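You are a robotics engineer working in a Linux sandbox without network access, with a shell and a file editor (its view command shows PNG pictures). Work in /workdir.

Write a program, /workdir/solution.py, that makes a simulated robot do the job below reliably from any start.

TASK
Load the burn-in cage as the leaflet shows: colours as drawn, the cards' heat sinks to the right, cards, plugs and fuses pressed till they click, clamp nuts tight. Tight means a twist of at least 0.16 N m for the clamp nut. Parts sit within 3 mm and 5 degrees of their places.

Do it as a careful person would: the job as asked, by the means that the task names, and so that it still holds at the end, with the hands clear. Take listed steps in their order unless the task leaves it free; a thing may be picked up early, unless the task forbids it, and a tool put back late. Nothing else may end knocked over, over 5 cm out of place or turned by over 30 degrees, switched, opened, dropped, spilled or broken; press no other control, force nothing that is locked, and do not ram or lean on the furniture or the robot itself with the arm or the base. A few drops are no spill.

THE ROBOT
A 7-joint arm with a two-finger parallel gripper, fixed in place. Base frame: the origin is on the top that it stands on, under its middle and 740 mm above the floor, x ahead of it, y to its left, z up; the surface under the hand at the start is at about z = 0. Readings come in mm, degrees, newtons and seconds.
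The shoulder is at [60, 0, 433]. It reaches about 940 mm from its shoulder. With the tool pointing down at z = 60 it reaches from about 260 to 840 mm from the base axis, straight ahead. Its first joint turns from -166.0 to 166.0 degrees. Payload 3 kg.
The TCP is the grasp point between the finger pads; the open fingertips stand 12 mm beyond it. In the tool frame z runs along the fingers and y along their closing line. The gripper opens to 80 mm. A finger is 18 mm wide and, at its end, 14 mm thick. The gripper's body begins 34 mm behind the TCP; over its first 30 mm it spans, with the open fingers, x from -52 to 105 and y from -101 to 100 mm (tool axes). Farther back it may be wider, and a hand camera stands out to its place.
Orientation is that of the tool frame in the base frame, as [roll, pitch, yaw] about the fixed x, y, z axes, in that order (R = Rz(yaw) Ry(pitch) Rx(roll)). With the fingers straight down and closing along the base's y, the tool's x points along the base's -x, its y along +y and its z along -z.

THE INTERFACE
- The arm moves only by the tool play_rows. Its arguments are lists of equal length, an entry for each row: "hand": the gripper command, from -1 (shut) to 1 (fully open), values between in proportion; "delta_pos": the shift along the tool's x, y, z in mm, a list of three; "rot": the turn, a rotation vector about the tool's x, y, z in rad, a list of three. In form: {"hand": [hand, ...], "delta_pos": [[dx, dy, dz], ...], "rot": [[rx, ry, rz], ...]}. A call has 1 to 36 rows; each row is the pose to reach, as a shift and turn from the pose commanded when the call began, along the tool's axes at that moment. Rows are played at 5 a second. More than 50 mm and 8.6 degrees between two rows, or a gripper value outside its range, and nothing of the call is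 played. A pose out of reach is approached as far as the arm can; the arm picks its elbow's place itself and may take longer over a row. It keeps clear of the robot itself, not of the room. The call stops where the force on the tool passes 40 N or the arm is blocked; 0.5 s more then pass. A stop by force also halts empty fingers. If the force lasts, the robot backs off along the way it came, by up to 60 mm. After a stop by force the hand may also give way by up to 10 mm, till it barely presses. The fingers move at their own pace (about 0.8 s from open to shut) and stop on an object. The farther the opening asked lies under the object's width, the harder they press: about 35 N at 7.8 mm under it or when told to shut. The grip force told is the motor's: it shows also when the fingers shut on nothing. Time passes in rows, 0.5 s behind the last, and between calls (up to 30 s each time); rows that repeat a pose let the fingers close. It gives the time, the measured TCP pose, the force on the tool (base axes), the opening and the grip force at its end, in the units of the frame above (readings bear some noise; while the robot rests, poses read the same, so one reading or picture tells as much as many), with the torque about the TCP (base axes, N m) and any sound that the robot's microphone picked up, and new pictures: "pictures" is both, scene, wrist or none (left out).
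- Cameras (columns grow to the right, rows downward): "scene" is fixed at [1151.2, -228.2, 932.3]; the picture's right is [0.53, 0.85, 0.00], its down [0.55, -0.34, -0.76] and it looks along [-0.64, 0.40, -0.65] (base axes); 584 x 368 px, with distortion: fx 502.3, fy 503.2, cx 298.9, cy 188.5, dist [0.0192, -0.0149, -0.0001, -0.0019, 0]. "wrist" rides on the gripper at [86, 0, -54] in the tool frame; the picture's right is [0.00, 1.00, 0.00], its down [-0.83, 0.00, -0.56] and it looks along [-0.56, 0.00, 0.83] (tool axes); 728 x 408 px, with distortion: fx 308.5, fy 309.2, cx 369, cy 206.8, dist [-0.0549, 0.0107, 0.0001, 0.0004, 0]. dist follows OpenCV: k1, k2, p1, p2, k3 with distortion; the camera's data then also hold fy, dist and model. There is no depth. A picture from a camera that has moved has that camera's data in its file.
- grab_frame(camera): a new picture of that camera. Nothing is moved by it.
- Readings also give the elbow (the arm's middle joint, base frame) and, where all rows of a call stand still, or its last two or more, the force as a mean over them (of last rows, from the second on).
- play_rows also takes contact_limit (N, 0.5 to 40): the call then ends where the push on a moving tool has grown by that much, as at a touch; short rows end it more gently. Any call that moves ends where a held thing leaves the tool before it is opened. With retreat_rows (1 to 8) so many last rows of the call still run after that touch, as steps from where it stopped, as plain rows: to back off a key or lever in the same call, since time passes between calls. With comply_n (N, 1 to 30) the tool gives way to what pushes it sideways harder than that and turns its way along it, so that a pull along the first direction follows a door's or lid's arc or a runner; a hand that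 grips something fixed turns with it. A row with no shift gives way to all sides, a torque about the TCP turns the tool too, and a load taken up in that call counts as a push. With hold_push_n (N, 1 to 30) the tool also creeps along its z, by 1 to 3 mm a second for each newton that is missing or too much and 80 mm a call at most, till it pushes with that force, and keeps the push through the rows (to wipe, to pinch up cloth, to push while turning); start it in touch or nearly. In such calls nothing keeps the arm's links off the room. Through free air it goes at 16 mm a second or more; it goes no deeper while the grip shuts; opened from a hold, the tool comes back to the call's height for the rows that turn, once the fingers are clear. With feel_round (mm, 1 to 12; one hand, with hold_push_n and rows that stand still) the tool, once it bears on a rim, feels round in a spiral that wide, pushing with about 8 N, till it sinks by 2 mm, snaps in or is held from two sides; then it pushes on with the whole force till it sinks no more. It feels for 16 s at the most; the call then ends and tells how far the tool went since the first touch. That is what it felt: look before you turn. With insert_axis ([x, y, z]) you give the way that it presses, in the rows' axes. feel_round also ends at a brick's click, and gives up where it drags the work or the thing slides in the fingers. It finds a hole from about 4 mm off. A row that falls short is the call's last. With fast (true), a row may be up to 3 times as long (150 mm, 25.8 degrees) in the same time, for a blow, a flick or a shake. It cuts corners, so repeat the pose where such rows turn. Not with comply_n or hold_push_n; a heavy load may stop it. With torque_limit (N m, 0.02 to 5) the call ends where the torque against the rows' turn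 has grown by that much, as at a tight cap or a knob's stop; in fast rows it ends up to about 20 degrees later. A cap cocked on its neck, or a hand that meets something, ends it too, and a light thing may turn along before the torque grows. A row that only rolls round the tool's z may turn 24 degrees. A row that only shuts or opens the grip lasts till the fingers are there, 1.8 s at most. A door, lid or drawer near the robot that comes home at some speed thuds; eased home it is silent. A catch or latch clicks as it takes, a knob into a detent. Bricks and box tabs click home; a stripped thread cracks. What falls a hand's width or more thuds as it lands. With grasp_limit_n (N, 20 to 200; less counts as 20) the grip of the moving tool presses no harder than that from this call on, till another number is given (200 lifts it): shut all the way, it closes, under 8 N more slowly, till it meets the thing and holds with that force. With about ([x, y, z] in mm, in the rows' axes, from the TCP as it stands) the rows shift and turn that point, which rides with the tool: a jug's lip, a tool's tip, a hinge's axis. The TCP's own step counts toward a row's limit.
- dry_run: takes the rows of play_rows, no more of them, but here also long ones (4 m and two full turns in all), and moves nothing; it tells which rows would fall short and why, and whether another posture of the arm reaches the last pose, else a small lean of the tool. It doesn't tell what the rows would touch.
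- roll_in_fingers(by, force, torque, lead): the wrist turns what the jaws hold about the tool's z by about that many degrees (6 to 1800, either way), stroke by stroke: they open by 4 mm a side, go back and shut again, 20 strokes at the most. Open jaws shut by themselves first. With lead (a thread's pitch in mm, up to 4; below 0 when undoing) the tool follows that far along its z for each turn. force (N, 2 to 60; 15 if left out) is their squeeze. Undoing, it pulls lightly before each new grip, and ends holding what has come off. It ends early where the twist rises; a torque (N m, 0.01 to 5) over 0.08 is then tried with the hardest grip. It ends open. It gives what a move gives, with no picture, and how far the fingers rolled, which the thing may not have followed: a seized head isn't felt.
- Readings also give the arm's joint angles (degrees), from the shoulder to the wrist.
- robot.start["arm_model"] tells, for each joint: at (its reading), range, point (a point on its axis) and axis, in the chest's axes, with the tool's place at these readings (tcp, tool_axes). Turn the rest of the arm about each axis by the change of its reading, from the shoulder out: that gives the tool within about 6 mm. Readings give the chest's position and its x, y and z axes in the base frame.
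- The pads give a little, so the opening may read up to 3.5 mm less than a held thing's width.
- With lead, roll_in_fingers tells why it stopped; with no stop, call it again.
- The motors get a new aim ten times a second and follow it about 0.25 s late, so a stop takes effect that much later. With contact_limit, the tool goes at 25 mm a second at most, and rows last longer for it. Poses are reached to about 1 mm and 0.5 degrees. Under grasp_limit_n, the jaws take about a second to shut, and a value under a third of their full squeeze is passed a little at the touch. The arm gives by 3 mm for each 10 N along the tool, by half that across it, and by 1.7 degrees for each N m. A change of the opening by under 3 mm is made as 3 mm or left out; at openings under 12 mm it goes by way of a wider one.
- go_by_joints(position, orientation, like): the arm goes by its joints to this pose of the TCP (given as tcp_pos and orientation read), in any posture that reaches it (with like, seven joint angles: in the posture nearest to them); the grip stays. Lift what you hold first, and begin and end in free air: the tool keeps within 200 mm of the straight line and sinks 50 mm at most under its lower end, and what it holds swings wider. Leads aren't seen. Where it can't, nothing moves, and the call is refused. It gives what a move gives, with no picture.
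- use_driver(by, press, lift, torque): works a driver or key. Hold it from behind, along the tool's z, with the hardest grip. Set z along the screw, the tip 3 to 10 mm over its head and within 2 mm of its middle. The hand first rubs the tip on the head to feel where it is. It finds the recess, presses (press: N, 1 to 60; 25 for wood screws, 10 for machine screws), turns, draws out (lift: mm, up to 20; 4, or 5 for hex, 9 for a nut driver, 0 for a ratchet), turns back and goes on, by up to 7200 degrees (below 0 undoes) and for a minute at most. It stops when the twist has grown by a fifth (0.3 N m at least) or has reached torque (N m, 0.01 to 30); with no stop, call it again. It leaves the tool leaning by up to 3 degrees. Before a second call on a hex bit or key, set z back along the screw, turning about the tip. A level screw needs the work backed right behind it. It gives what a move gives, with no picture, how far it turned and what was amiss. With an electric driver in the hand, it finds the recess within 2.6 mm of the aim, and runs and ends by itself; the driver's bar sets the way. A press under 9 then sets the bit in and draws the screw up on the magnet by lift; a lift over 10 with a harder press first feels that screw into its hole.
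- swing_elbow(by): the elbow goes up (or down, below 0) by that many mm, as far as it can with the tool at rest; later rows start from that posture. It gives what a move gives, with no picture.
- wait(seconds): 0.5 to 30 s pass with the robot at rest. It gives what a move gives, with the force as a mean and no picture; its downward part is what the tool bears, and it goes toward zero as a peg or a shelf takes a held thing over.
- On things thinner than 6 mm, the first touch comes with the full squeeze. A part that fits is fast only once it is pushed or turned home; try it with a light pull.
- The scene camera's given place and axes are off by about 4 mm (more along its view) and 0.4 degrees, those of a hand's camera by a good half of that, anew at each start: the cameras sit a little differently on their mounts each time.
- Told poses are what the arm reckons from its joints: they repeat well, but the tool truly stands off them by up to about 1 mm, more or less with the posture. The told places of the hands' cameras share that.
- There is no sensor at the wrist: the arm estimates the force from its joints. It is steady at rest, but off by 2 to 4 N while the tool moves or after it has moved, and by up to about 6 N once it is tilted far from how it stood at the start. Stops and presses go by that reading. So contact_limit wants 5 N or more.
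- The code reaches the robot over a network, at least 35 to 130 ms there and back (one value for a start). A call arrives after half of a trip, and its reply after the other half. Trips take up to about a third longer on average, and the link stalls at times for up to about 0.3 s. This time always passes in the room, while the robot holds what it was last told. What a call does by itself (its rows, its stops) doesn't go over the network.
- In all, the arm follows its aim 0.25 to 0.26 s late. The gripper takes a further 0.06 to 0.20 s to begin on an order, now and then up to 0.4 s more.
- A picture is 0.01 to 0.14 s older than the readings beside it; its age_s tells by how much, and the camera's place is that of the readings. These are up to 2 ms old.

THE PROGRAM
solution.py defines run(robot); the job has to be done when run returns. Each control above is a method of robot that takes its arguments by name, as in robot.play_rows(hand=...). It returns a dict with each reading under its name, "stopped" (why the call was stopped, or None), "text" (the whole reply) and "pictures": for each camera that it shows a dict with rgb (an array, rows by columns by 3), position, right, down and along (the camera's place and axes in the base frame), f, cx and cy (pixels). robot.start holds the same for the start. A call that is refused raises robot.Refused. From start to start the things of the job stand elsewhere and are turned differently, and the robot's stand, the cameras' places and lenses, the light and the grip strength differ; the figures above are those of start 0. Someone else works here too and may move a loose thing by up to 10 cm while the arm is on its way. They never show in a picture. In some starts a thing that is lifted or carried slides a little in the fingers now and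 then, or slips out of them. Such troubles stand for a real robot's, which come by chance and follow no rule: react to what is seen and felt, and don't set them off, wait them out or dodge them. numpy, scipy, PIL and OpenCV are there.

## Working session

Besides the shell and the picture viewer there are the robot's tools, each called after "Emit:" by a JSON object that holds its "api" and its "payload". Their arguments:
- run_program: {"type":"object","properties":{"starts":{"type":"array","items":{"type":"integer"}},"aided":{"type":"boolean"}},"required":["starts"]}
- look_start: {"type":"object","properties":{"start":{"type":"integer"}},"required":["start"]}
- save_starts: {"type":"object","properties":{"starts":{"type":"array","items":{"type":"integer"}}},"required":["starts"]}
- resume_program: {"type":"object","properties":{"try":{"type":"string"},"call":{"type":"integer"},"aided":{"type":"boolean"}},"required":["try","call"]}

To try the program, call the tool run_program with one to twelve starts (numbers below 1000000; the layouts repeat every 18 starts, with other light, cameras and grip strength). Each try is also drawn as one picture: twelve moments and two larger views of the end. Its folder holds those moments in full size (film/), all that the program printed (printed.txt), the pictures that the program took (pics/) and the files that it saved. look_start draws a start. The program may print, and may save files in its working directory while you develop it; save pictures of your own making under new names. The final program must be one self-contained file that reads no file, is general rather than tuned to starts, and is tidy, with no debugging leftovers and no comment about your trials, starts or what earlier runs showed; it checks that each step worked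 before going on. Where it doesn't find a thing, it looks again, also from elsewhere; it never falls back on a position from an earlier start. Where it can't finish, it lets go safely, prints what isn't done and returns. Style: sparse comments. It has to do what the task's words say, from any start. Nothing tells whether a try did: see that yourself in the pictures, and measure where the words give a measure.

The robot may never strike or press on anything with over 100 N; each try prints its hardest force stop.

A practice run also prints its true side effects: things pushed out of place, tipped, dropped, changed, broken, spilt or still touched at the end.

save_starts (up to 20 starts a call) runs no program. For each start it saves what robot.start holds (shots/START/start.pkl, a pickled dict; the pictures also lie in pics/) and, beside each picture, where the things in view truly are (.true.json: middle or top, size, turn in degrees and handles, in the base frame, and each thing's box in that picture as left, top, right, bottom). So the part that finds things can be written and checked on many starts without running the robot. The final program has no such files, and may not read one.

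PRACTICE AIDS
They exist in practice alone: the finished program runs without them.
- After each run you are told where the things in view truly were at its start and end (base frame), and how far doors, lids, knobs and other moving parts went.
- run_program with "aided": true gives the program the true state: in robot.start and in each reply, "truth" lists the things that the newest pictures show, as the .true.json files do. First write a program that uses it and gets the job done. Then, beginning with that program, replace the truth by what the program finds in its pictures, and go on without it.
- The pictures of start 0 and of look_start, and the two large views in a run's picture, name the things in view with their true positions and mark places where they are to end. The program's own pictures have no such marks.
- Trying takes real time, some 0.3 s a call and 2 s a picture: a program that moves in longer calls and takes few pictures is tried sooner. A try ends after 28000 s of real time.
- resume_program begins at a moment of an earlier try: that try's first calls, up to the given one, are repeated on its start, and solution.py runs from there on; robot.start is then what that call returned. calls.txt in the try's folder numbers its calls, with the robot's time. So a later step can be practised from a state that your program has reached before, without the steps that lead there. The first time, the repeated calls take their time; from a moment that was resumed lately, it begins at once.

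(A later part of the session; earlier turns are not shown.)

```bash
cd /workdir && cat src/e_arm.py src/h_plan.py
```

```text
# ---------------------------------------------------------------- moving the arm

class Trouble(Exception):
    """A step did not work out."""


class Arm:
    """Moves the tool in the kit frame and keeps the hand and the links off known things."""

    def __init__(self, robot):
        self.robot, self.reading = robot, robot.start
        model = robot.start["arm_model"]
        self.limits = np.array(model["range"], float)
        self.shoulder_in_base = shift(*np.add(robot.start["chest position"], model["point"][0]))
        self.base, self.aim = np.eye(4), tool_pose(robot.start)
        self.mount = shift(86, 0, -54) @ twist((-26.8, -26.8, 87.1))
        self.width, self.gain, self.clicks = 80.0, 1.0, 0
        self.fixtures, self.parts, self.failures, self.refused = {}, [], [], []
        self.held, self.hold, self.held_width = None, None, 0.0

    def move_frame(self, origin):
        self.base, self.aim = inverse(origin) @ self.base, inverse(origin) @ self.aim

    @property
    def pose(self):
        return self.base @ tool_pose(self.reading)

    @property
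    def joints(self):
        return np.array(self.reading["joint angles"], float)

    @property
    def shoulder(self):
        return self.base @ self.shoulder_in_base

    @property
    def slipped(self):
        return bool(self.held) and self.width == 0 and self.reading["opening"] < max(self.held_width - 5, self.held_width / 3)

    def call(self, control, **arguments):
        self.reading = getattr(self.robot, control)(**arguments)
        sounds = " ".join(line for line in self.reading["text"].splitlines() if line.startswith("heard"))
        self.clicks += "snap" in sounds or "click" in sounds
        if self.slipped:
            raise Trouble(f"the {self.held.kind.label} slipped out of the fingers")
        return self.reading["stopped"]

    # -- what is free

    def obstacles(self, without=None):
        groups = [carry(self.base, STAND_BOXES), *self.fixtures.values()]
        groups += [p.boxes for p in self.parts if p is not without and p is not self.held]
        return np.concatenate(groups)

    def hand_boxes(self, tool):
        groups = [HAND_BOXES, finger_boxes(self.reading["opening"])]
        if self.held:
            groups.append(carry(inverse(self.hold), self.held.kind.boxes))
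        return carry(tool, np.concatenate(groups))

    def was_refused(self, joints):
        """Whether postures are like one that the robot would not take; the first and last joint hardly matter there."""
        near = np.zeros(np.shape(joints)[:-1], bool)
        for refused in self.refused:
            near |= np.all(np.abs(joints - refused) < (30, 15, 20, 4, 25, 15, 30), -1)
        return near

    def room_at(self, joints, obstacles):
        """The hand's and then the links' distance to each obstacle in a posture."""
        frames = [self.shoulder @ f for f in link_frames(joints)]
        obstacles = np.concatenate([obstacles, GROUND_BOXES])
        hand = clearance(self.hand_boxes(frames[-1]), np.concatenate([obstacles, carry(self.base, TRUNK_BOXES)]), each=True)
        return np.r_[hand, clearance(arm_boxes(frames), obstacles, each=True)]

    def posture(self, tool, near=None):
        """The best joint angles for a tool pose and how awkward they are, or None."""
        Q = postures(inverse(self.shoulder) @ tool, self.limits, 2.0)
        margins = np.minimum(Q - self.limits[:, 0], self.limits[:, 1] - Q)
        margins[:, 3] = np.minimum(3 * margins[:, 3], Q[:, 3] - 35)
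        keep = (margins.min(1) > 4) & (np.abs(Q[:, 2]) < 75) & ~self.was_refused(Q)
        if not keep.any():
            return None
        Q, margins = Q[keep], margins[keep]
        awkward = np.sum(np.clip(1 - margins / 20, 0, None) ** 2, 1) * 4 + (Q[:, 2] / 25) ** 2 + (Q[:, 4] / 90) ** 2
        best = np.argmin(awkward + (0 if near is None else np.sum(((Q - near) / 30) ** 2, 1)))
        return Q[best], float(awkward[best])

    def headroom(self, tool, joints, heights):
        """The greatest of these heights over a pose that the arm reaches without a wide swing, or the least."""
        for height in sorted(heights, reverse=True):
            found = self.posture(backed(height, tool), joints)
            if found and np.abs(found[0] - joints).max() < 20 + height / 4:
                break
        return height

    # -- straight moves

    def play(self, poses, **options):
        rows = [inverse(self.aim) @ p for p in poses]
        start = self.aim
        why = self.call(
            "play_rows", hand=[float(np.clip(self.width / 40 - 1, -1, 1))] * len(rows), delta_pos=[r[:3, 3].tolist() for r in rows],
            rot=[np.radians(rotation_of(r)).tolist() for r in rows], **options)
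        self.aim = poses[-1]
        way = poses[-1][:3, 3] - start[:3, 3]
        if why and "row's line" in why and norm(way) > 0.5:
            self.aim = blend(start, poses[-1], (self.pose[:3, 3] - start[:3, 3]) @ way / (way @ way))
        elif why or {"hold_push_n", "comply_n"} & set(options):
            self.aim = self.pose
        return not why

    def line(self, goal, step=25.0, rest=1, **options):
        """Goes straight to a pose; tells whether it got there without a stop."""
        distance, angle = gap(self.aim, goal)
        count = int(np.ceil(max(min(distance / step, 36 - rest), distance / 45, angle / 6, 1)))
        if count + rest > 36:
            return self.line(blend(self.aim, goal, 0.5), step, 0, **options) and self.line(goal, step, rest, **options)
        return self.play([blend(self.aim, goal, (k + 1) / count) for k in range(count)] + [goal] * rest, **options)

    def grip(self, width, **options):
        self.width = width
        self.play([self.aim], **options)
        return self.reading["opening"]

    # -- long moves

    def path_is_free(self, a, b, obstacles, margin):
        ends = np.minimum(self.room_at(a, obstacles), self.room_at(b, obstacles))
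        least = np.minimum(ends - 1, np.clip(ends.min() - 1, 10, margin))
        way = a + np.outer(np.linspace(0, 1, int(np.abs(b - a).max() / 3) + 3)[1:-1], b - a)
        return not self.was_refused(way[len(way) // 3:]).any() and all(
            np.all(self.room_at(q, obstacles) >= least) for q in way)

    def raised(self, joints, height):
        if not height:
            return joints
        tool = self.shoulder @ link_frames(joints)[-1]
        inward = unit((self.shoulder[:3, 3] - tool[:3, 3]) * (1, 1, 0))
        for sideways in (0, 0.3, -0.3, -0.6):
            found = self.posture(shift(*(Z + sideways * inward) * height) @ tool, joints)
            if found and np.abs(found[0] - joints).max() < 60:
                return found[0]
        return None

    def route(self, goal):
        """Postures that lead to the goal's, by way of higher ones where that is needed, or None."""
        start, obstacles = self.joints, self.obstacles()
        heights = sorted(itertools.product((0, 50, 110, 190, 280), repeat=2), key=sum)
        ups = {h: self.raised(start, h) for h in {pair[0] for pair in heights}}
        downs = {h: self.raised(goal, h) for h in ups}
        for margin, (up, down) in itertools.product((25, 12), heights):
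            if ups[up] is None or downs[down] is None:
                continue
            nodes = [start] + [ups[up]] * bool(up) + [downs[down]] * bool(down) + [goal]
            if all(self.room_at(q, obstacles).min() >= margin for q in nodes[1:-1]) and all(
                    self.path_is_free(a, b, obstacles, margin) for a, b in zip(nodes, nodes[1:])):
                return nodes
        return self.detour(start, goal, obstacles, 15) or self.detour(start, goal, obstacles, 7) or None

    def detour(self, start, goal, obstacles, margin):
        """Postures between two others, found by growing a random tree from each."""
        rng, ends = np.random.default_rng(0), [(q, self.room_at(q, obstacles) - 1) for q in (start, goal)]
        bounds = self.limits[:, 0] + 3, self.limits[:, 1] - 3

        def free_stretch(a, b):
            count = int(norm((b - a) * LEVERS) / 25) + 1
            for k in range(count):
                q = a + (b - a) * (k + 1) / count
                least = np.minimum(*(room + norm((q - end) * LEVERS) / 30 for end, room in ends)).clip(None, margin)
                if np.any(self.room_at(q, obstacles) < least) or link_frames(q)[-1][2, 2] > 0.2:
                    return k / count
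            return 1.0

        def grow(tree, target):
            branch = min(tree, key=lambda branch: norm((branch[-1] - target) * LEVERS))
            share = free_stretch(branch[-1], target)
            if share:
                tree.append(branch + [branch[-1] + (target - branch[-1]) * share])
            return share

        def length(nodes):
            return sum(norm((b - a) * LEVERS) for a, b in zip(nodes, nodes[1:]))

        def pulled_tight(nodes):
            for _ in range(150):
                if len(nodes) > 2:
                    k = rng.integers(1, len(nodes) - 1)
                    before, via, after = nodes[k - 1:k + 2]
                    moved = np.clip(via + ((before + after) / 2 - via) * rng.uniform(0, 0.7, 7), *bounds)
                    for piece in ([before, after], [before, moved, after])[rng.random() > 0.2:]:
                        if length(piece) < length([before, via, after]) and all(free_stretch(*pair) == 1 for pair in zip(piece, piece[1:])):
                            nodes = nodes[:k - 1] + piece + nodes[k + 2:]
                            break
            return nodes

        trees, ways = ([[start]], [[goal]]), []
        for k in range(600):
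            mine, other = trees[k % 2], trees[1 - k % 2]
            target = rng.normal(mine[rng.integers(len(mine))][-1], rng.choice((30, 70, 150)) / LEVERS)
            if not self.was_refused(target) and grow(mine, np.clip(target, *bounds)) and grow(other, mine[-1][-1]) == 1:
                ways.append(trees[0][-1][:-1] + trees[1][-1][::-1])
            if len(ways) == 5:
                break
        return ways and pulled_tight(min(ways, key=length))

    def swing(self, a, b, goal=None):
        """Moves by the joints, in pieces over which the tool goes almost straight; tells whether the robot agreed."""
        first, middle, last = (self.shoulder @ link_frames(q)[-1] for q in (a, (a + b) / 2, b))
        if norm(middle[:3, 3] - (first[:3, 3] + last[:3, 3]) / 2) < 20 and np.abs(b - a).max() < 120:
            aim = last if goal is None else goal
            T = inverse(self.base) @ aim
            angles = Rotation.from_matrix(T[:3, :3]).as_euler("xyz", degrees=True)
            try:
                why = self.call("go_by_joints", position=T[:3, 3].tolist(), orientation=angles.tolist(), like=b.tolist())
            except self.robot.Refused:
                if np.abs(b - a).max() < 15:
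                    self.refused.append(b)
                    return False
            else:
                self.aim = self.pose if why else aim
                if why:
                    raise Trouble("a move was stopped")
                return True
        return self.swing(a, (a + b) / 2) and self.swing((a + b) / 2, b, goal)

    def go(self, goal, near=None):
        """Goes to a pose by a free way; tells whether there was one."""
        for _ in range(4):
            found = self.posture(goal, near)
            nodes = found and self.route(found[0])
            if not nodes:
                break
            if all(self.swing(a, b, goal if b is nodes[-1] else None) for a, b in zip(nodes, nodes[1:])):
                return True
        return False

    def travel(self, goal, near):
        if not self.go(goal, near):
            raise Trouble("the arm found no free way")

    # -- pictures

    def look(self, goal=None, step=25.0):
        """Takes a picture, here or at the end of a straight move."""
        if not (self.play([self.aim], pictures="wrist") if goal is None else self.line(goal, step, 2, pictures="wrist")):
            raise Trouble("a move was stopped")
        view = View(self.reading["pictures"]["wrist"], self.pose @ self.mount, self.pose, self.reading["opening"], self.gain)
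        view.hide_box(carry(self.base, STAND_BOXES)[0])
        return view

    def look_at(self, point, distance, yaws=range(0, 360, 30), leans=(-30, -15, 0), square=0.0):
        """Points the hand's camera at a place from the handiest of these sides and takes a picture."""
        obstacles, options = self.obstacles(), []
        for yaw, (rank, lean) in itertools.product(yaws, enumerate(leans)):
            tool = hand_down((0, 0, 0), yaw, lean)
            tool = shift(*(point - apply(tool @ self.mount, distance * Z))) @ tool
            found = self.posture(tool)
            if found:
                options.append((found[1] + rank + np.abs(found[0] - self.joints).max() / 60 + square * abs(tool[1, 1]), tool, found[0]))
        options.sort(key=lambda option: option[0])
        for _, tool, joints in itertools.islice((option for option in options if self.room_at(option[2], obstacles).min() > 25), 2):
            if self.go(tool, joints):
                return self.look()
        return None


# ---------------------------------------------------------------- choosing grips

REGRIP_COST, FAILURE_COST = 14.0, 10.0
SKEWS = list(itertools.product(both_ways(12, 24), both_ways(12, 24)))[1:]


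class Stance:
    """The hand round a part at a pose: the grip, the arm's joints and how wide the fingers may open."""

    def __init__(self, grip, pose, joints, opening, cost):
        self.grip, self.pose, self.joints, self.opening, self.cost = grip, pose, joints, opening, cost
        self.tool = pose @ grip.pose


def cheapest(options):
    return min(filter(None, options), key=lambda option: option.cost, default=None)


def swept(boxes, tool, heights):
    """Boxes that ride on the tool, at these heights on its way down to a pose."""
    return np.concatenate([carry(backed(height, tool), boxes) for height in heights])


def stance(arm, grip, pose, obstacles, cost=0.0, width=None):
    """How well the hand can come down on a part in this grip and leave again, or None."""
    tool, width = pose @ grip.pose, width or grip.width
    if tool[2, 2] > -0.45 or abs(tool[2, 1]) > 0.75:
        return None
    low = clearance(carry(tool, HAND_BOXES), GROUND_BOXES)
    if low < 4 or clearance(carry(tool, finger_boxes(width + 4)), GROUND_BOXES) < 0.8:
        return None
    near = obstacles[clearance(box((-30, -30, -10), (30, 30, 60), shift(*tool[:3, 3]))[None], obstacles, each=True) < 150]
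    low = min(low, clearance(swept(HAND_BOXES, tool, (0, 30, 70)), np.concatenate([near, carry(arm.base, TRUNK_BOXES)])))
    if low < 3:
        return None
    room, spare = -1.0, 0.0
    for play in (5.0, 3.5, 2.5, 1.5) if width else (0.0,):
        if (play or 5) > room:
            fingers = swept(finger_boxes(width + 2 * play), tool, (0, 14, 28, 50))
            room, spare = max((room, spare), (min(clearance(fingers, near), play or 5), play))
    found = room > 0.3 and arm.posture(tool)
    above = found and arm.posture(backed(60, tool), found[0])
    if not above:
        return None
    if clearance(arm_boxes([arm.shoulder @ f for f in link_frames(found[0])]), np.concatenate([obstacles, GROUND_BOXES])) < 10:
        return None
    cost += grip.cost + (found[1] + above[1]) / 2 + 8 * (1 + tool[2, 2]) + 12 * tool[2, 1] ** 2
    cost += 8 * max(0, 1 - room / 4) ** 2 + 8 * max(0, 1 - low / 14) ** 2 + max(0, np.abs(above[0] - found[0]).max() - 30) / 10
    cost += FAILURE_COST * sum(np.all(np.array(gap(tool, failed)) < (6, 12)) for failed in arm.failures)
    return Stance(grip, pose, found[0], width + 2 * spare, cost)


def grips_as_it_lies(part, skews=((0, 0),)):
    """Grips from about above for a part in any pose; skews (roll, yaw) turn the closing line off square."""
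    kind, down, found = part.kind, -part.pose[2, :3], []
    for (point, square, width, depth), (roll, yaw) in itertools.product(kind.holds, skews):
        closing = apply(turn(down, yaw) @ turn(unit(np.cross(square, down)), roll), square)
        skew = np.sqrt(max(0, 1 - (closing @ square) ** 2))
        if abs(closing @ down) < (0.6 if roll else 0.75):
            for lean in both_ways(15, 30, 45):
                along = apply(turn(closing, lean), unit(down - closing * (closing @ down)))
                cost = 3 + 4 * (width < 3) + 6 * (depth < 2) + 25 * skew
                final = kind.name in ("guide", "card", "bar") and skew < 0.01 and depth >= 2
                squaring = shift(*point) @ turn(unit(np.cross(closing, square)), np.degrees(np.arcsin(skew))) @ shift(*np.negative(point))
                for grip in pinch(point + depth * along, closing, along, width * (closing @ square) + 14 * skew, cost, final):
                    grip.settled = Grip(squaring @ grip.pose, width, cost, final)
                    found.append(grip)
    return [grip for grip in found
            if clearance(swept(finger_boxes(grip.width + 2), part.pose @ grip.pose, (0, 12, 25, 40)), part.boxes) > 0.4
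            and clearance(swept(HAND_BOXES, part.pose @ grip.pose, (0, 30)), part.boxes) > 4]


def taking(arm, kind, grip, pose, obstacles, skews=(0,)):
    """The best stance to pick a part up; in a skewed one, the closing fingers turn the part."""
    options = []
    for same, skew in itertools.product(kind.same, skews):
        across = kind.span(grip.pose[:3, 0]) * abs(np.sin(np.radians(skew)))
        width = grip.width * np.cos(np.radians(skew)) + across
        options.append(stance(arm, grip, about(pose, np.r_[0, 0, 0, 0, 0, skew]) @ same, obstacles, abs(skew) / 3, width))
    return cheapest(options)


def putting(arm, kind, grip, pose, obstacles):
    """The best stance to set a part down on the mat; it settles from a slight tilt, a card from a steep one."""
    options = []
    for same in kind.same:
        start = pose @ same
        closing = (start @ grip.pose)[:3, 1]
        if kind.name == "card" and abs(closing[2]) < 0.6:
            start = about(start, np.r_[0, 0, 0, unit(np.cross(Z, closing)) * np.degrees(np.arcsin(closing[2]))])
        along = (start @ grip.pose)[:3, 2]
        for tilt in {"card": (0, 10, 35, 55, 68, 75), "guide": (0,)}.get(kind.name, (0, 10)):
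            if not tilt or along[2] > -0.87:
                tilted = about(start, np.r_[0, 0, 0, unit(np.cross(Z, along)) * tilt])
                rise = apply(pose, kind.shape.corners)[:, 2].min() - apply(tilted, kind.shape.corners)[:, 2].min()
                aside = unit(along * (1, 1, 0)) * 40 * (1 - np.cos(np.radians(tilt)))
                options.append(stance(arm, grip, shift(*aside + rise * Z) @ tilted, obstacles, tilt / 10))
    return cheapest(options)


def free_spots(part, obstacles, count=6):
    """Open places on the mat, or on the table just in front of it, where a part can be set down."""
    size = min(part.kind.span(unit(np.ones(3))) / 2, 45)
    points = level_grid(MAT, 15, MAT_Z).reshape(-1, 3)
    front = np.array([(x, MAT[2] - size - 15, 0) for x in np.arange(MAT[0], MAT[1], 30)])
    points = np.vstack([points[inside(points, MAT) > size + 8], front])
    room = np.array([clearance(box((-1, -1, 0), (1, 1, 60), shift(*point))[None], obstacles) for point in points])
    worth = np.minimum(room, size + 60) - np.linalg.norm(points - part.pose[:3, 3], axis=1) / 14 + 3 * points[:, 2]
    worth[room < size + 10] = -np.inf
    spots = []
    while len(spots) < count and np.isfinite(worth.max()):
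        spots.append(points[np.argmax(worth)])
        worth[np.linalg.norm(points - spots[-1], axis=1) < max(55, 2 * size)] = -np.inf
    return spots


class Move:
    """One carry of a part, to its seat or to a place where it will rest and be gripped anew."""

    def __init__(self, cost, take, put, rest):
        self.cost, self.take, self.put, self.rest = cost, take, put, rest


class Planner:
    """Finds the cheapest chain of grips that brings a part to its seat."""

    def __init__(self, arm, part, seat, skewed=False):
        self.arm, self.part, self.kind, self.seat, self.skewed = arm, part, part.kind, seat, skewed
        self.obstacles = arm.obstacles(without=part)
        for name in ("take", "when_held", "floor", "when_lying"):
            setattr(self, name, functools.cache(getattr(self, name)))

    def stops(self):
        yaws = range(0, 180 if self.kind in (FUSE, BAR) else 360, 30)
        rests = [turn(Z, yaw) @ rest for rest in self.kind.lays for yaw in yaws if not (self.kind is NUT and yaw and rest[2, 2] > 0.5)]
        poses = [Part(self.kind, shift(*spot) @ rest) for spot in free_spots(self.part, self.obstacles) for rest in rests]
        return [p.pose for p in poses if clearance(p.boxes, self.obstacles) > 6 and np.ptp(ground(p.blocker[1])) < 1]

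    def first_grips(self):
        """The usual grips, and others too if the part lies askew or those do not reach it."""
        if self.skewed:
            return grips_as_it_lies(self.part, SKEWS)
        if not self.part.askew and any(self.take(None, grip) for grip in self.kind.grips):
            return self.kind.grips
        return self.kind.grips + grips_as_it_lies(self.part)

    def take(self, stop, grip):
        if stop is not None:
            return taking(self.arm, self.kind, grip, self.stops[stop], self.obstacles)
        if grip not in self.kind.grips:
            return stance(self.arm, grip, self.part.pose, self.obstacles)
        found = taking(self.arm, self.kind, grip, self.part.pose, self.obstacles)
        if not found and self.kind.name == "plug" and not grip.final and (self.part.pose @ grip.pose)[2, 2] < -0.9:
            found = taking(self.arm, self.kind, grip, self.part.pose, self.obstacles, (-25, -14, 14, 25))
        return found

    def when_held(self, grip, regrips):
        if not regrips:
            ways = itertools.product(enumerate(self.kind.releases), self.kind.same if grip.final else [])
            put = cheapest(stance(self.arm, grip, up(height, self.seat) @ same, self.obstacles, 5 * k) for (k, height), same in ways)
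            return put and Move(put.cost, None, put, None)
        best, floor = None, self.floor(regrips)
        for stop, rest in enumerate(self.stops):
            detour = norm(rest[:3, 3] - self.part.pose[:3, 3]) / 80
            steep = self.kind.name == "card" or any((rest @ same @ grip.pose)[2, 2] < -0.45 for same in self.kind.same)
            if steep and floor + detour + 2 < (best.cost if best else np.inf):
                then = self.when_lying(stop, regrips - 1)
                if then and REGRIP_COST + detour + then.cost < (best.cost if best else np.inf):
                    put = putting(self.arm, self.kind, grip, rest, self.obstacles)
                    best = cheapest([best, put and Move(put.cost + REGRIP_COST + detour + then.cost, None, put, rest)])
        return best

    def floor(self, regrips):
        """The least that a held part's way can cost with so many regrips."""
        best = cheapest(self.when_held(grip, 0) for grip in self.kind.grips)
        return best.cost + (REGRIP_COST + 5 * (regrips > 1)) * regrips if best else np.inf

    def when_lying(self, stop, regrips):
        """The first move from a stop, or with None from where the part is, with just so many regrips."""
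        best, ways = None, self.first_grips if stop is None else self.kind.grips
        takes = [self.take(stop, grip) for grip in ways if regrips or self.when_held(grip.settled, 0)]
        for rank, take in enumerate(sorted(filter(None, takes), key=lambda take: take.cost)):
            if not best or take.cost + self.floor(regrips) < best.cost and (rank < 12 or not regrips):
                then = self.when_held(take.grip.settled, regrips)
                best = cheapest([best, then and Move(take.cost + then.cost, take, then.put, then.rest)])
        return best

    def ways_to_lay_down(self, grip):
        """Moves that only free the hand, one for each free place."""
        moves = []
        for _, rests in itertools.groupby(self.stops, key=lambda rest: tuple(rest[:2, 3])):
            puts = [(putting(self.arm, self.kind, grip, rest, self.obstacles), rest) for rest in rests]
            moves.append(cheapest(put and Move(put.cost, None, put, rest) for put, rest in puts))
        return sorted(filter(None, moves), key=lambda move: move.cost)


def choose_move(arm, parts, seat, skewed=False):
    """Of these like parts, the one that is easiest to bring to the seat, and its first move."""
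    planners, best = [Planner(arm, part, seat, skewed) for part in parts], (None, None)
    for regrips in range(4):
        for planner in planners:
            if best[1] and (best[1].cost < planner.floor(regrips) + 3 * regrips or regrips > 1 and planner.kind.name == "card"):
                continue
            move = planner.when_lying(None, regrips)
            if move and not (best[1] and best[1].cost <= move.cost):
                best = planner.part, move
    return best


def shove_goals(arm, part, obstacles):
    """Shifts along the ground, with a cost each, that leave a part where it can be gripped or has more room."""
    ways, goals = part.kind.grips + grips_as_it_lies(part), []
    least = np.minimum(clearance(part.boxes, obstacles, each=True), 1) - 4
    lengthwise = heading(part.pose[:, 0 if abs(part.pose[2, 0]) < 0.7 else 1])
    for bearing in lengthwise + np.arange(0, 360, 30):
        for length in range(30, 241, 30):
            way = apply(turn(Z, bearing), X * length)
            pose, room = shift(*way) @ part.pose, clearance(carry(shift(*way), part.boxes), obstacles)
            if inside(pose[:3, 3], MAT) < min(inside(part.pose[:3, 3], MAT) - 5, 0):
                break
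            cost = length / 15 - min(room, 30) / 2 + abs(norm((pose - arm.shoulder)[:2, 3]) - 520) / 10
            passed = np.concatenate([carry(shift(*way - unit(way) * back), part.boxes) for back in (0, 10, 20)])
            if np.any(clearance(passed, obstacles, each=True) < least):
                goals += [(cost + 20, way)] * (length == 30)
                break
            stances = filter(None, (stance(arm, grip, pose, obstacles) for grip in ways))
            goals.append((cost - 6 * len(list(itertools.islice(stances, 6))), way))
    return sorted(goals, key=lambda goal: goal[0])


def way_to_shove(arm, part):
    """A level stroke of the shut fingers that pushes a part to a better place, or None."""
    obstacles, best = arm.obstacles(without=part), None
    for cost, way in shove_goals(arm, part, obstacles):
        for B, yaw, lean in itertools.product(part.boxes[:3], range(0, 360, 45), both_ways(25, 50)):
            if best and best.cost <= cost:
                return best
            spot = np.r_[B[:2, 3], max(B[2, 3] - 4, ground(B[:3, 3]) + 6)]
            grip = Grip(hand_down(spot, heading(way) + yaw, lean) @ shift(z=-12), 0, 0, False)
            fingers = swept(finger_boxes(0), grip.pose, (0, 30))
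            start = next(d for d in range(-10, -300, -5) if clearance(carry(shift(*unit(way) * d), fingers), part.boxes) > 4)
            stops = start + np.linspace(0, norm(way) + 6, int(norm(way) / 20) + 2)
            stances = list(itertools.takewhile(bool, (stance(arm, grip, shift(*unit(way) * d), obstacles) for d in stops)))
            if len(stances) == len(stops) and clearance(swept(HAND_BOXES, stances[0].tool, (0, 30)), part.boxes) > 4:
                best = cheapest([best, Move(cost + max(s.cost for s in stances), stances[0], stances[-1], None)])
    return best
```

```bash
cd /workdir && cat src/g1_parts.py src/g2_cards.py
```

```text
# ---------------------------------------------------------------- finding the parts

GRID = 2.0


def top_faces(kind, rest):
    """The height of a resting part's upper faces and their outlines by tint."""
    shape = kind.shape
    corners = apply(rest, shape.corners)
    normals, _ = shape.planes(corners)
    outlines, heights = {}, []
    for face, tint in enumerate(shape.tints_when(normals)):
        if tint in (kind.colour, "light", "dark", *FAINT) and tint and normals[face, 2] > 0.1:
            points = corners[[k for i, j, f, g in shape.edges if face in (f, g) for k in (i, j)]]
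            outlines.setdefault(tint, []).append(points[:, :2])
            heights.append(points[:, 2].mean())
    return round(float(np.mean(heights))), {tint: np.vstack(points) for tint, points in outlines.items()}


def stencil(points, yaw, half):
    """Weights that compare what lies inside an outline with the rim round it."""
    fine = np.zeros((4 * (2 * half + 1),) * 2, np.uint8)
    hull = cv2.convexHull(np.round((points @ turn(Z, yaw)[:2, :2].T / GRID + half + 0.375) * 64).astype(np.int32))
    cv2.fillConvexPoly(fine, hull, 1, shift=4)
    rim = cv2.dilate(fine, cv2.getStructuringElement(cv2.MORPH_ELLIPSE, (21, 21))) - fine
    return cv2.resize((fine / fine.sum() - rim / rim.sum()).astype(np.float32), (2 * half + 1,) * 2, interpolation=cv2.INTER_AREA) * 8


def guesses(kind, views, window, slices):
    """Resting parts of this kind whose tops match the views, the best first."""
    found = []
    for rest in kind.rests:
        height, outlines = top_faces(kind, rest)
        points = level_grid(window, GRID, height)
        points[..., 2] += ground(points, 8)
        for tint in outlines:
            if (height, tint) not in slices:
                tints = COLOURS + ("white",) if kind.colour else [tint]
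                slices.update({(height, t): v for t, v in vote(views, points, tints).items()})
        radius = max(np.linalg.norm(p, axis=1).max() for p in outlines.values())
        yaws = np.arange(0, 360 if len(outlines) > 1 else 180, min(15, 250 / radius))
        scores = np.array([np.min([cv2.filter2D(slices[height, tint], -1, stencil(p, yaw, int(radius / GRID) + 4))
                                   for tint, p in outlines.items()], 0) for yaw in yaws])
        best = scores.max(0)
        for i, j in np.argwhere((best > 0.3) & (best == cv2.dilate(best, np.ones((9, 9), np.uint8)))):
            pose = shift(*points[i, j] - height * Z) @ turn(Z, yaws[np.argmax(scores[:, i, j])]) @ rest
            found.append(Part(kind, pose, float(best[i, j])))
    return sorted(found, key=lambda guess: -guess.score)


def best_views(views, kind, pose, count=4):
    points = apply(pose, kind.shape.corners)

    def worth(view):
        line = pose[:3, 3] - view.pose[:3, 3]
        return view.shows(view.project(points)).mean() * (line @ view.pose[:3, 2] > 20) * -unit(line)[2] / norm(line)

    ranked, chosen = sorted(views, key=worth, reverse=True), []
    for view in ranked:
        if worth(view) > 0.3 * worth(ranked[0]) and all(norm((view.pose - other.pose)[:3, 3]) > 20 for other in chosen):
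            chosen.append(view)
    return chosen[:count]


def about(pose, six, axes=np.eye(4)):
    """A pose shifted along and turned about these axes, round its own origin."""
    R = axes[:3, :3]
    return shift(*pose[:3, 3] + R @ six[:3]) @ twist(R @ six[3:]) @ shift(*-pose[:3, 3]) @ pose


def fit_part(kind, pose, views, spread, reaches, blockers=()):
    shape = kind.shape.without("metal")
    x, share = fit(shape, views, lambda x: (apply(about(pose, x), shape.corners), [v.pose for v in views]), spread, reaches, blockers)
    return about(pose, x), share


def levelled(kind, pose, slack=1.0):
    """The pose of a part at rest that is nearly this one, or None if the part lies askew."""
    level = ground(pose[:3, 3])
    for resting, same in itertools.product(kind.rests + kind.lays, kind.flips if kind is GUIDE else kind.same):
        R = (pose @ same)[:3, :3] @ resting[:3, :3].T
        if R[2, 2] > np.cos(np.radians(6 * slack)) and abs(pose[2, 3] - level - resting[2, 3]) < 2.5 * slack:
            return shift(*pose[:2, 3], level) @ turn(Z, heading(R[:, 0])) @ resting @ inverse(same)
    return None


def unrolled(kind, pose):
    """A fuse's roll can't be seen and doesn't matter: its z is taken to be uppermost."""
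    return pose @ turn(X, -heading((pose[2, 2], pose[2, 1]))) if kind is FUSE else pose


def fit_resting(kind, start, views, blockers, reaches=(6, 4, 3, 2)):
    """A part's pose and the share of its outline seen; it is taken to lie level unless it clearly does not."""
    tilt = 0.5 if kind.name == "card" and start[2, 2] > 0.995 else 4
    pose, share = fit_part(kind, start, views, (3, 3, 2, tilt, tilt, 6), reaches, blockers)
    pose, corners = unrolled(kind, pose), apply(pose, kind.shape.corners)
    share *= 0.65 if corners[:, 2].min() < ground(corners).min() - 2.5 else 1
    for flat, its_reaches in ((levelled(kind, pose), (3, 2, 2)), (levelled(kind, start, 2.5 if kind is GUIDE else 1), reaches)):
        if flat is not None:
            flat, flat_share = fit_part(kind, flat, views, (2, 2, 0.15, 0.1, 0.1, 3), its_reaches, blockers)
            if flat_share > 0.88 * share:
                return flat, max(share, flat_share)
    return pose, share


def fit_askew(kind, pose, views, blockers):
    """The best fit from several tilts, for a part that may lean on something."""
    tilts = itertools.product((35, 65) if kind is NUT else (20,), range(0, 360, 60))
    starts = [pose] + [about(pose, np.r_[0, 0, 0, apply(turn(Z, side), X * tilt)]) for tilt, side in tilts]
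    if kind is GUIDE:
        starts = [about(pose, np.r_[0, 0, rise, pose[:3, 0] * roll]) for rise in (0, 8, 16) for roll in both_ways(20, 40)]
    best = max((fit_part(kind, start, views, (3, 3, 3, 6, 6, 6), (7, 5, 3, 2), blockers) for start in starts), key=lambda f: f[1])[0]
    askew, level = fit_resting(kind, best, views, blockers, (3, 2, 2)), fit_resting(kind, pose, views, blockers)
    return askew if askew[1] > 1.2 * level[1] else level


def mark_evidence(kind, pose, views, blockers):
    """Above 0 if the marks show where this pose puts them, below 0 if they are missing there."""
    tint, least, marks = kind.marks
    points, evidence = apply(pose, marks), 0.0
    for view in views:
        uv = view.project(points)
        shown = view.shows(uv) & ((points - view.pose[:3, 3]) @ view.pose[:3, 2] > 20)
        for shape, corners in [Part(kind, pose).blocker, *blockers]:
            shown &= ~shape.hides(corners, points, view.pose[:3, 3])
        values = sample(view.photo.map(tint), uv)
        if kind is GUIDE:
            beside = np.minimum(*(sample(view.photo.map(tint), view.project(points + pose[:3, 0] * aside)) for aside in (-10, 10)))
            values = np.clip(1 - values / (beside + 1), -0.1, 0.5)
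        evidence += np.sum(values[shown] - least)
    return evidence


def right_way_round(kind, pose, views, blockers):
    return max((pose @ flip for flip in kind.flips), key=lambda candidate: mark_evidence(kind, candidate, views, blockers))


def slide(six):
    """A held part's shift and turn about the middle of the pads, in the tool's frame."""
    return shift(z=8) @ nudge(six) @ shift(z=-8)


def fit_held(kind, hold, view):
    """The hold on a part that may have slid or turned between the pads, and the share of its outline seen."""
    shape, corners = kind.shape.without("white"), apply(inverse(hold), kind.shape.corners)

    def fitted(start, reaches=(4, 4, 3, 2, 2), spread=(1.2, 0.3, 1.5, 0.3, 2.0, 0.3)):
        x, share = fit(shape, [view], lambda x: (apply(view.tool @ slide(start + x), corners), [view.pose]), spread, reaches)
        return start + x, share

    def merit(found):
        return found[1] - 0.012 * norm(found[0][:3]) - 0.005 * norm(found[0][3:])

    best = fitted(np.zeros(6), spread=(0.3, 0.3, 0.25, 0.1, 0.3, 0.1))
    if best[1] < 0.88:
        ways = ((0,), range(-12, 13, 3)) if kind.span(X) > 100 else ((-2.5, 0, 2.5), range(-16, 17, 8))
        starts = [np.r_[aside * X - sink * view.tool[2, :3], 0, swing, 0] for sink, aside, swing in itertools.product((-2, 1, 4, 7), *ways)]
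        tried = sorted((fitted(start, (4, 3) if kind is FUSE else (9, 5, 3)) for start in starts), key=merit)
        slid = max([fitted(np.zeros(6))] + [fitted(start) for start, _ in tried[-4:]], key=merit)
        if kind.name == "card" and slid[1] < 0.9:
            starts = [slid[0] + np.r_[0, 0, 0, tilt * hold[1, :3] + swing * Y] for tilt in (-6, -3, 3, 6) for swing in (-6, 0, 6)]
            slid = max([slid] + [fitted(start, spread=(1.2, 0.3, 1.5, 1, 2, 1)) for start in starts], key=merit)
        if merit(slid) > merit(best) + 0.08:
            best = slid
    if kind.name == "card":
        best = fitted(best[0], (6, 4, 4, 3, 2, 2), (1, 0.4, 1, 1, 3, 0.7))
    return hold @ inverse(slide(best[0])), best[1]


def blockers_near(parts, pose, without=None, radius=170):
    near = [p.blocker for p in parts if p is not without and norm(p.pose[:2, 3] - pose[:2, 3]) < radius]
    return near + [(BOARD, BOARD.corners)]


def find_parts(kinds, views, window, known, leaflet):
    """New parts of these kinds in a window; a kind is listed as often as parts of it are wanted."""
    slices, found = {}, []

    def is_free(part):
        return clearance(part.boxes, leaflet) > -10 and all(clearance(part.boxes, p.boxes) > -3 for p in known + found)

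    def fitted(guess, method):
        near, blockers = best_views(views, guess.kind, guess.pose), blockers_near(known + found, guess.pose)
        pose, share = method(guess.kind, guess.pose, near, blockers)
        return Part(guess.kind, pose, share * guess.score ** 0.5, near)

    for name in dict.fromkeys(kind.name for kind in kinds):
        wanted, candidates = [kind for kind in kinds if kind.name == name], []
        for kind in dict.fromkeys(wanted):
            free = [part for part in guesses(kind, views, window, slices) if is_free(part)]
            candidates += free[:3 * wanted.count(kind) + 2]
        for method, least in ((fit_resting, 0.55), (fit_resting, 0.4) if name == "card" else (fit_askew, 0.36)):
            tried = [fitted(guess, method) for guess in candidates if guess.kind in wanted and is_free(guess)]
            for part in sorted(tried, key=lambda part: -part.score):
                if part.score > least and part.kind in wanted and is_free(part):
                    wanted.remove(part.kind)
                    found.append(part)
    for part in found:
        if part.kind.marks:
            near, blockers = best_views(views, part.kind, part.pose), blockers_near(known + found, part.pose, part)
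            part.pose = fit_resting(part.kind, right_way_round(part.kind, part.pose, views, blockers), near, blockers, (3, 2))[0]
    return found


def find_clutter(views, known):
    """Boxes round the low dark things on the mat that are not parts: cradles and blocks."""
    points = level_grid(MAT, 1.0, MAT_Z + 5)
    views = [view.without(part.blocker[1] for part in known) for view in views]
    dark = (vote(views, points, ["dark"])["dark"] > 0.2) & (inside(points, MAT) > 3) & (inside(points, BOARD_EDGE) < -8)
    boxes = []
    for outline in cv2.findContours(dark.astype(np.uint8), cv2.RETR_EXTERNAL, cv2.CHAIN_APPROX_NONE)[0]:
        (i, j), (length, width), angle = cv2.minAreaRect(outline)
        B = box((-length / 2, -width / 2, 0), (length / 2, width / 2, 8), shift(MAT[0] + i, MAT[2] + j, MAT_Z) @ turn(Z, angle))
        if 15 < length * width < 900 and min(length, width) > 2.5:
            boxes.append(B)
    return np.array(boxes).reshape(-1, 4, 4)


# ---------------------------------------------------------------- finding a card that has fallen

HANDLE, MAT_LABEL = np.array([0.0, 0.0, 32.0]), box((-58, 171, 0), (58, 188, MAT_Z))
HANDLE_PROBES = np.array(list(itertools.product((-4, 4), np.linspace(-18, 18, 7), (26, 38))), float)
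PLATE_PROBES = np.array([(0, y, z) for y in np.linspace(-36, 36, 9) for z in np.linspace(-26, 26, 7)
                         if abs(y) > 30 or z < -20 or 15 < z < 20], float)
SINK_PROBES = np.array(list(itertools.product((5,), np.linspace(-17, 0, 4), np.linspace(-14, 6, 4))))


class Clues:
    """What the views say for and against a card's handle or plate at a place, beside the known things."""

    def __init__(self, kind, views, known, fixtures):
        self.views, self.maps = views, []
        alike = [p.boxes[0] for p in known if p.kind.colour == kind.colour] + list(fixtures["leaflet"])
        alike += [MAT_LABEL] * (kind.colour == "yellow")
        others = np.concatenate([p.boxes for p in known] + [boxes for name, boxes in fixtures.items() if name != "unknown"])
        for view in views:
            colour, green = view.photo.mask(kind.colour), view.photo.mask("green")
            new, bare = (view.without(map(corners_of, boxes)).free for boxes in (alike, others))
            handle = colour * new - (1 - colour) * (1 - 0.7 * np.maximum(green, 1 - bare))
            plate = green * (0.4 + 0.6 * bare) - (1 - green) * (1 - colour) * (0.2 + 0.8 * bare)
            self.maps.append([cv2.GaussianBlur((m * view.free).astype(np.float32), (0, 0), 1.5) for m in (handle, plate)])

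    def support(self, points, layer):
        total, count = 0, 1.0
        for view, maps in zip(self.views, self.maps):
            uv = view.project(points)
            shown = view.shows(uv) & ((points - view.pose[:3, 3]) @ view.pose[:3, 2] > 20)
            total, count = total + shown * sample(maps[layer], uv), count + shown
        return total / count

    def handles(self, window, count):
        """The likeliest places of a handle: spots of its colour, ranked by how well a whole card suits them."""
        points = np.array([level_grid(window, 6, z) for z in range(6, 140, 6)])
        scores = gaussian_filter(np.array([self.support(level, 0) for level in points]), 0.7)
        peaks = (scores == maximum_filter(scores, 7)) & (scores > 0)
        spots = points[peaks][np.argsort(-scores[peaks])][:2 * count]
        return sorted(spots, key=lambda spot: -np.sort(self.score(*self.scatter(spot)))[-10:].mean())[:count]

    @staticmethod
    def scatter(handle):
        rng = np.random.default_rng(0)
        return rng.normal(handle, 4, (4000, 3)), Rotation.from_quat(rng.normal(size=(4000, 4))).as_matrix()

    def score(self, places, turns):
        handle, plate = (places[:, None] + (probes - HANDLE) @ np.swapaxes(turns, 1, 2) for probes in (HANDLE_PROBES, PLATE_PROBES))
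        sunk = np.clip(ground(plate) - plate[..., 2], 0, None).max(1)
        return self.support(handle, 0).mean(1) + 0.7 * self.support(plate, 1).mean(1) - sunk / 30

    def poses(self, handle):
        """Unlike poses of a card with its handle about here, the likeliest first: a random search."""
        rng, keep, brood = np.random.default_rng(0), 60, 24
        places, turns = self.scatter(handle)
        best = np.argsort(-self.score(places, turns))[:keep]
        for reach in np.geomspace(3.5, 0.7, 9):
            steps = rng.normal(0, reach, (keep * brood, 6)) * (np.arange(keep * brood) % brood > 0)[:, None]
            places = np.repeat(places[best], brood, 0) + steps[:, :3]
            turns = np.repeat(turns[best], brood, 0) @ Rotation.from_rotvec(steps[:, 3:] * (2, 4, 2), degrees=True).as_matrix()
            scores = self.score(places, turns)
            best = scores.reshape(keep, brood).argmax(1) + brood * np.arange(keep)
        found = []
        for k in best[np.argsort(-scores[best])]:
            pose = shift(*places[k] - turns[k] @ HANDLE)
            pose[:3, :3] = turns[k]
            if all(min(gap(pose, other @ same)[1] for same in (np.eye(4), turn(Z, 180))) > 12 for other in found):
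                found.append(pose)
        return found


def heat_sink_evidence(pose, views, blockers):
    """Above 0 if the heat sink is on the side that this pose says: there it hides the plate's green."""
    evidence = 0.0
    for view in views:
        facing = unit(view.pose[:3, 3] - pose[:3, 3]) @ pose[:3, 0]
        points = apply(pose, np.vstack([SINK_PROBES * (np.sign(facing), np.sign(facing), 1), PLATE_PROBES]))
        uv, sink = view.project(points), np.arange(len(points)) < len(SINK_PROBES)
        shown = view.shows(uv) & ~np.any([shape.hides(corners, points, view.pose[:3, 3]) for shape, corners in blockers], 0)
        if (shown & sink).any() and (shown & ~sink).any():
            green = sample(view.photo.mask("green"), uv)
            evidence += facing * shown[sink].mean() * (0.6 * green[shown & ~sink].mean() - green[shown & sink].mean())
    return evidence


def fit_fallen_card(kind, handle, views, known, fixtures):
    """The card that best explains a handle seen about here."""
    views = best_views(views, kind, shift(*handle - HANDLE), 6)
    clues, blockers = Clues(kind, views, known, fixtures), blockers_near(known, shift(*handle))

    def fitted(start):
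        pose, share = fit_part(kind, start, views, (3, 3, 3, 5, 5, 5), (5, 4, 4, 3, 2), blockers)
        return Part(kind, pose, 0.75 * share + 0.25 * clues.score(apply(pose, HANDLE)[None], pose[None, :3, :3])[0])

    part = max(map(fitted, clues.poses(handle)[:8]), key=lambda part: part.score)
    for axis, angle in [(Y, a) for a in (15, -15, 30, -30, 45, -45, 90, -90)] + [(w, a) for w in (X, Z) for a in (12, -12, 25, -25)]:
        if part.score < 0.75:
            part = max(part, fitted(part.pose @ shift(*HANDLE) @ turn(axis, angle) @ shift(*-HANDLE)), key=lambda part: part.score)
    if heat_sink_evidence(part.pose, views, blockers) < 0:
        part.pose = part.pose @ turn(Z, 180)
    return Part(kind, fit_resting(kind, part.pose, views, blockers, (3, 2))[0], part.score, views)
```

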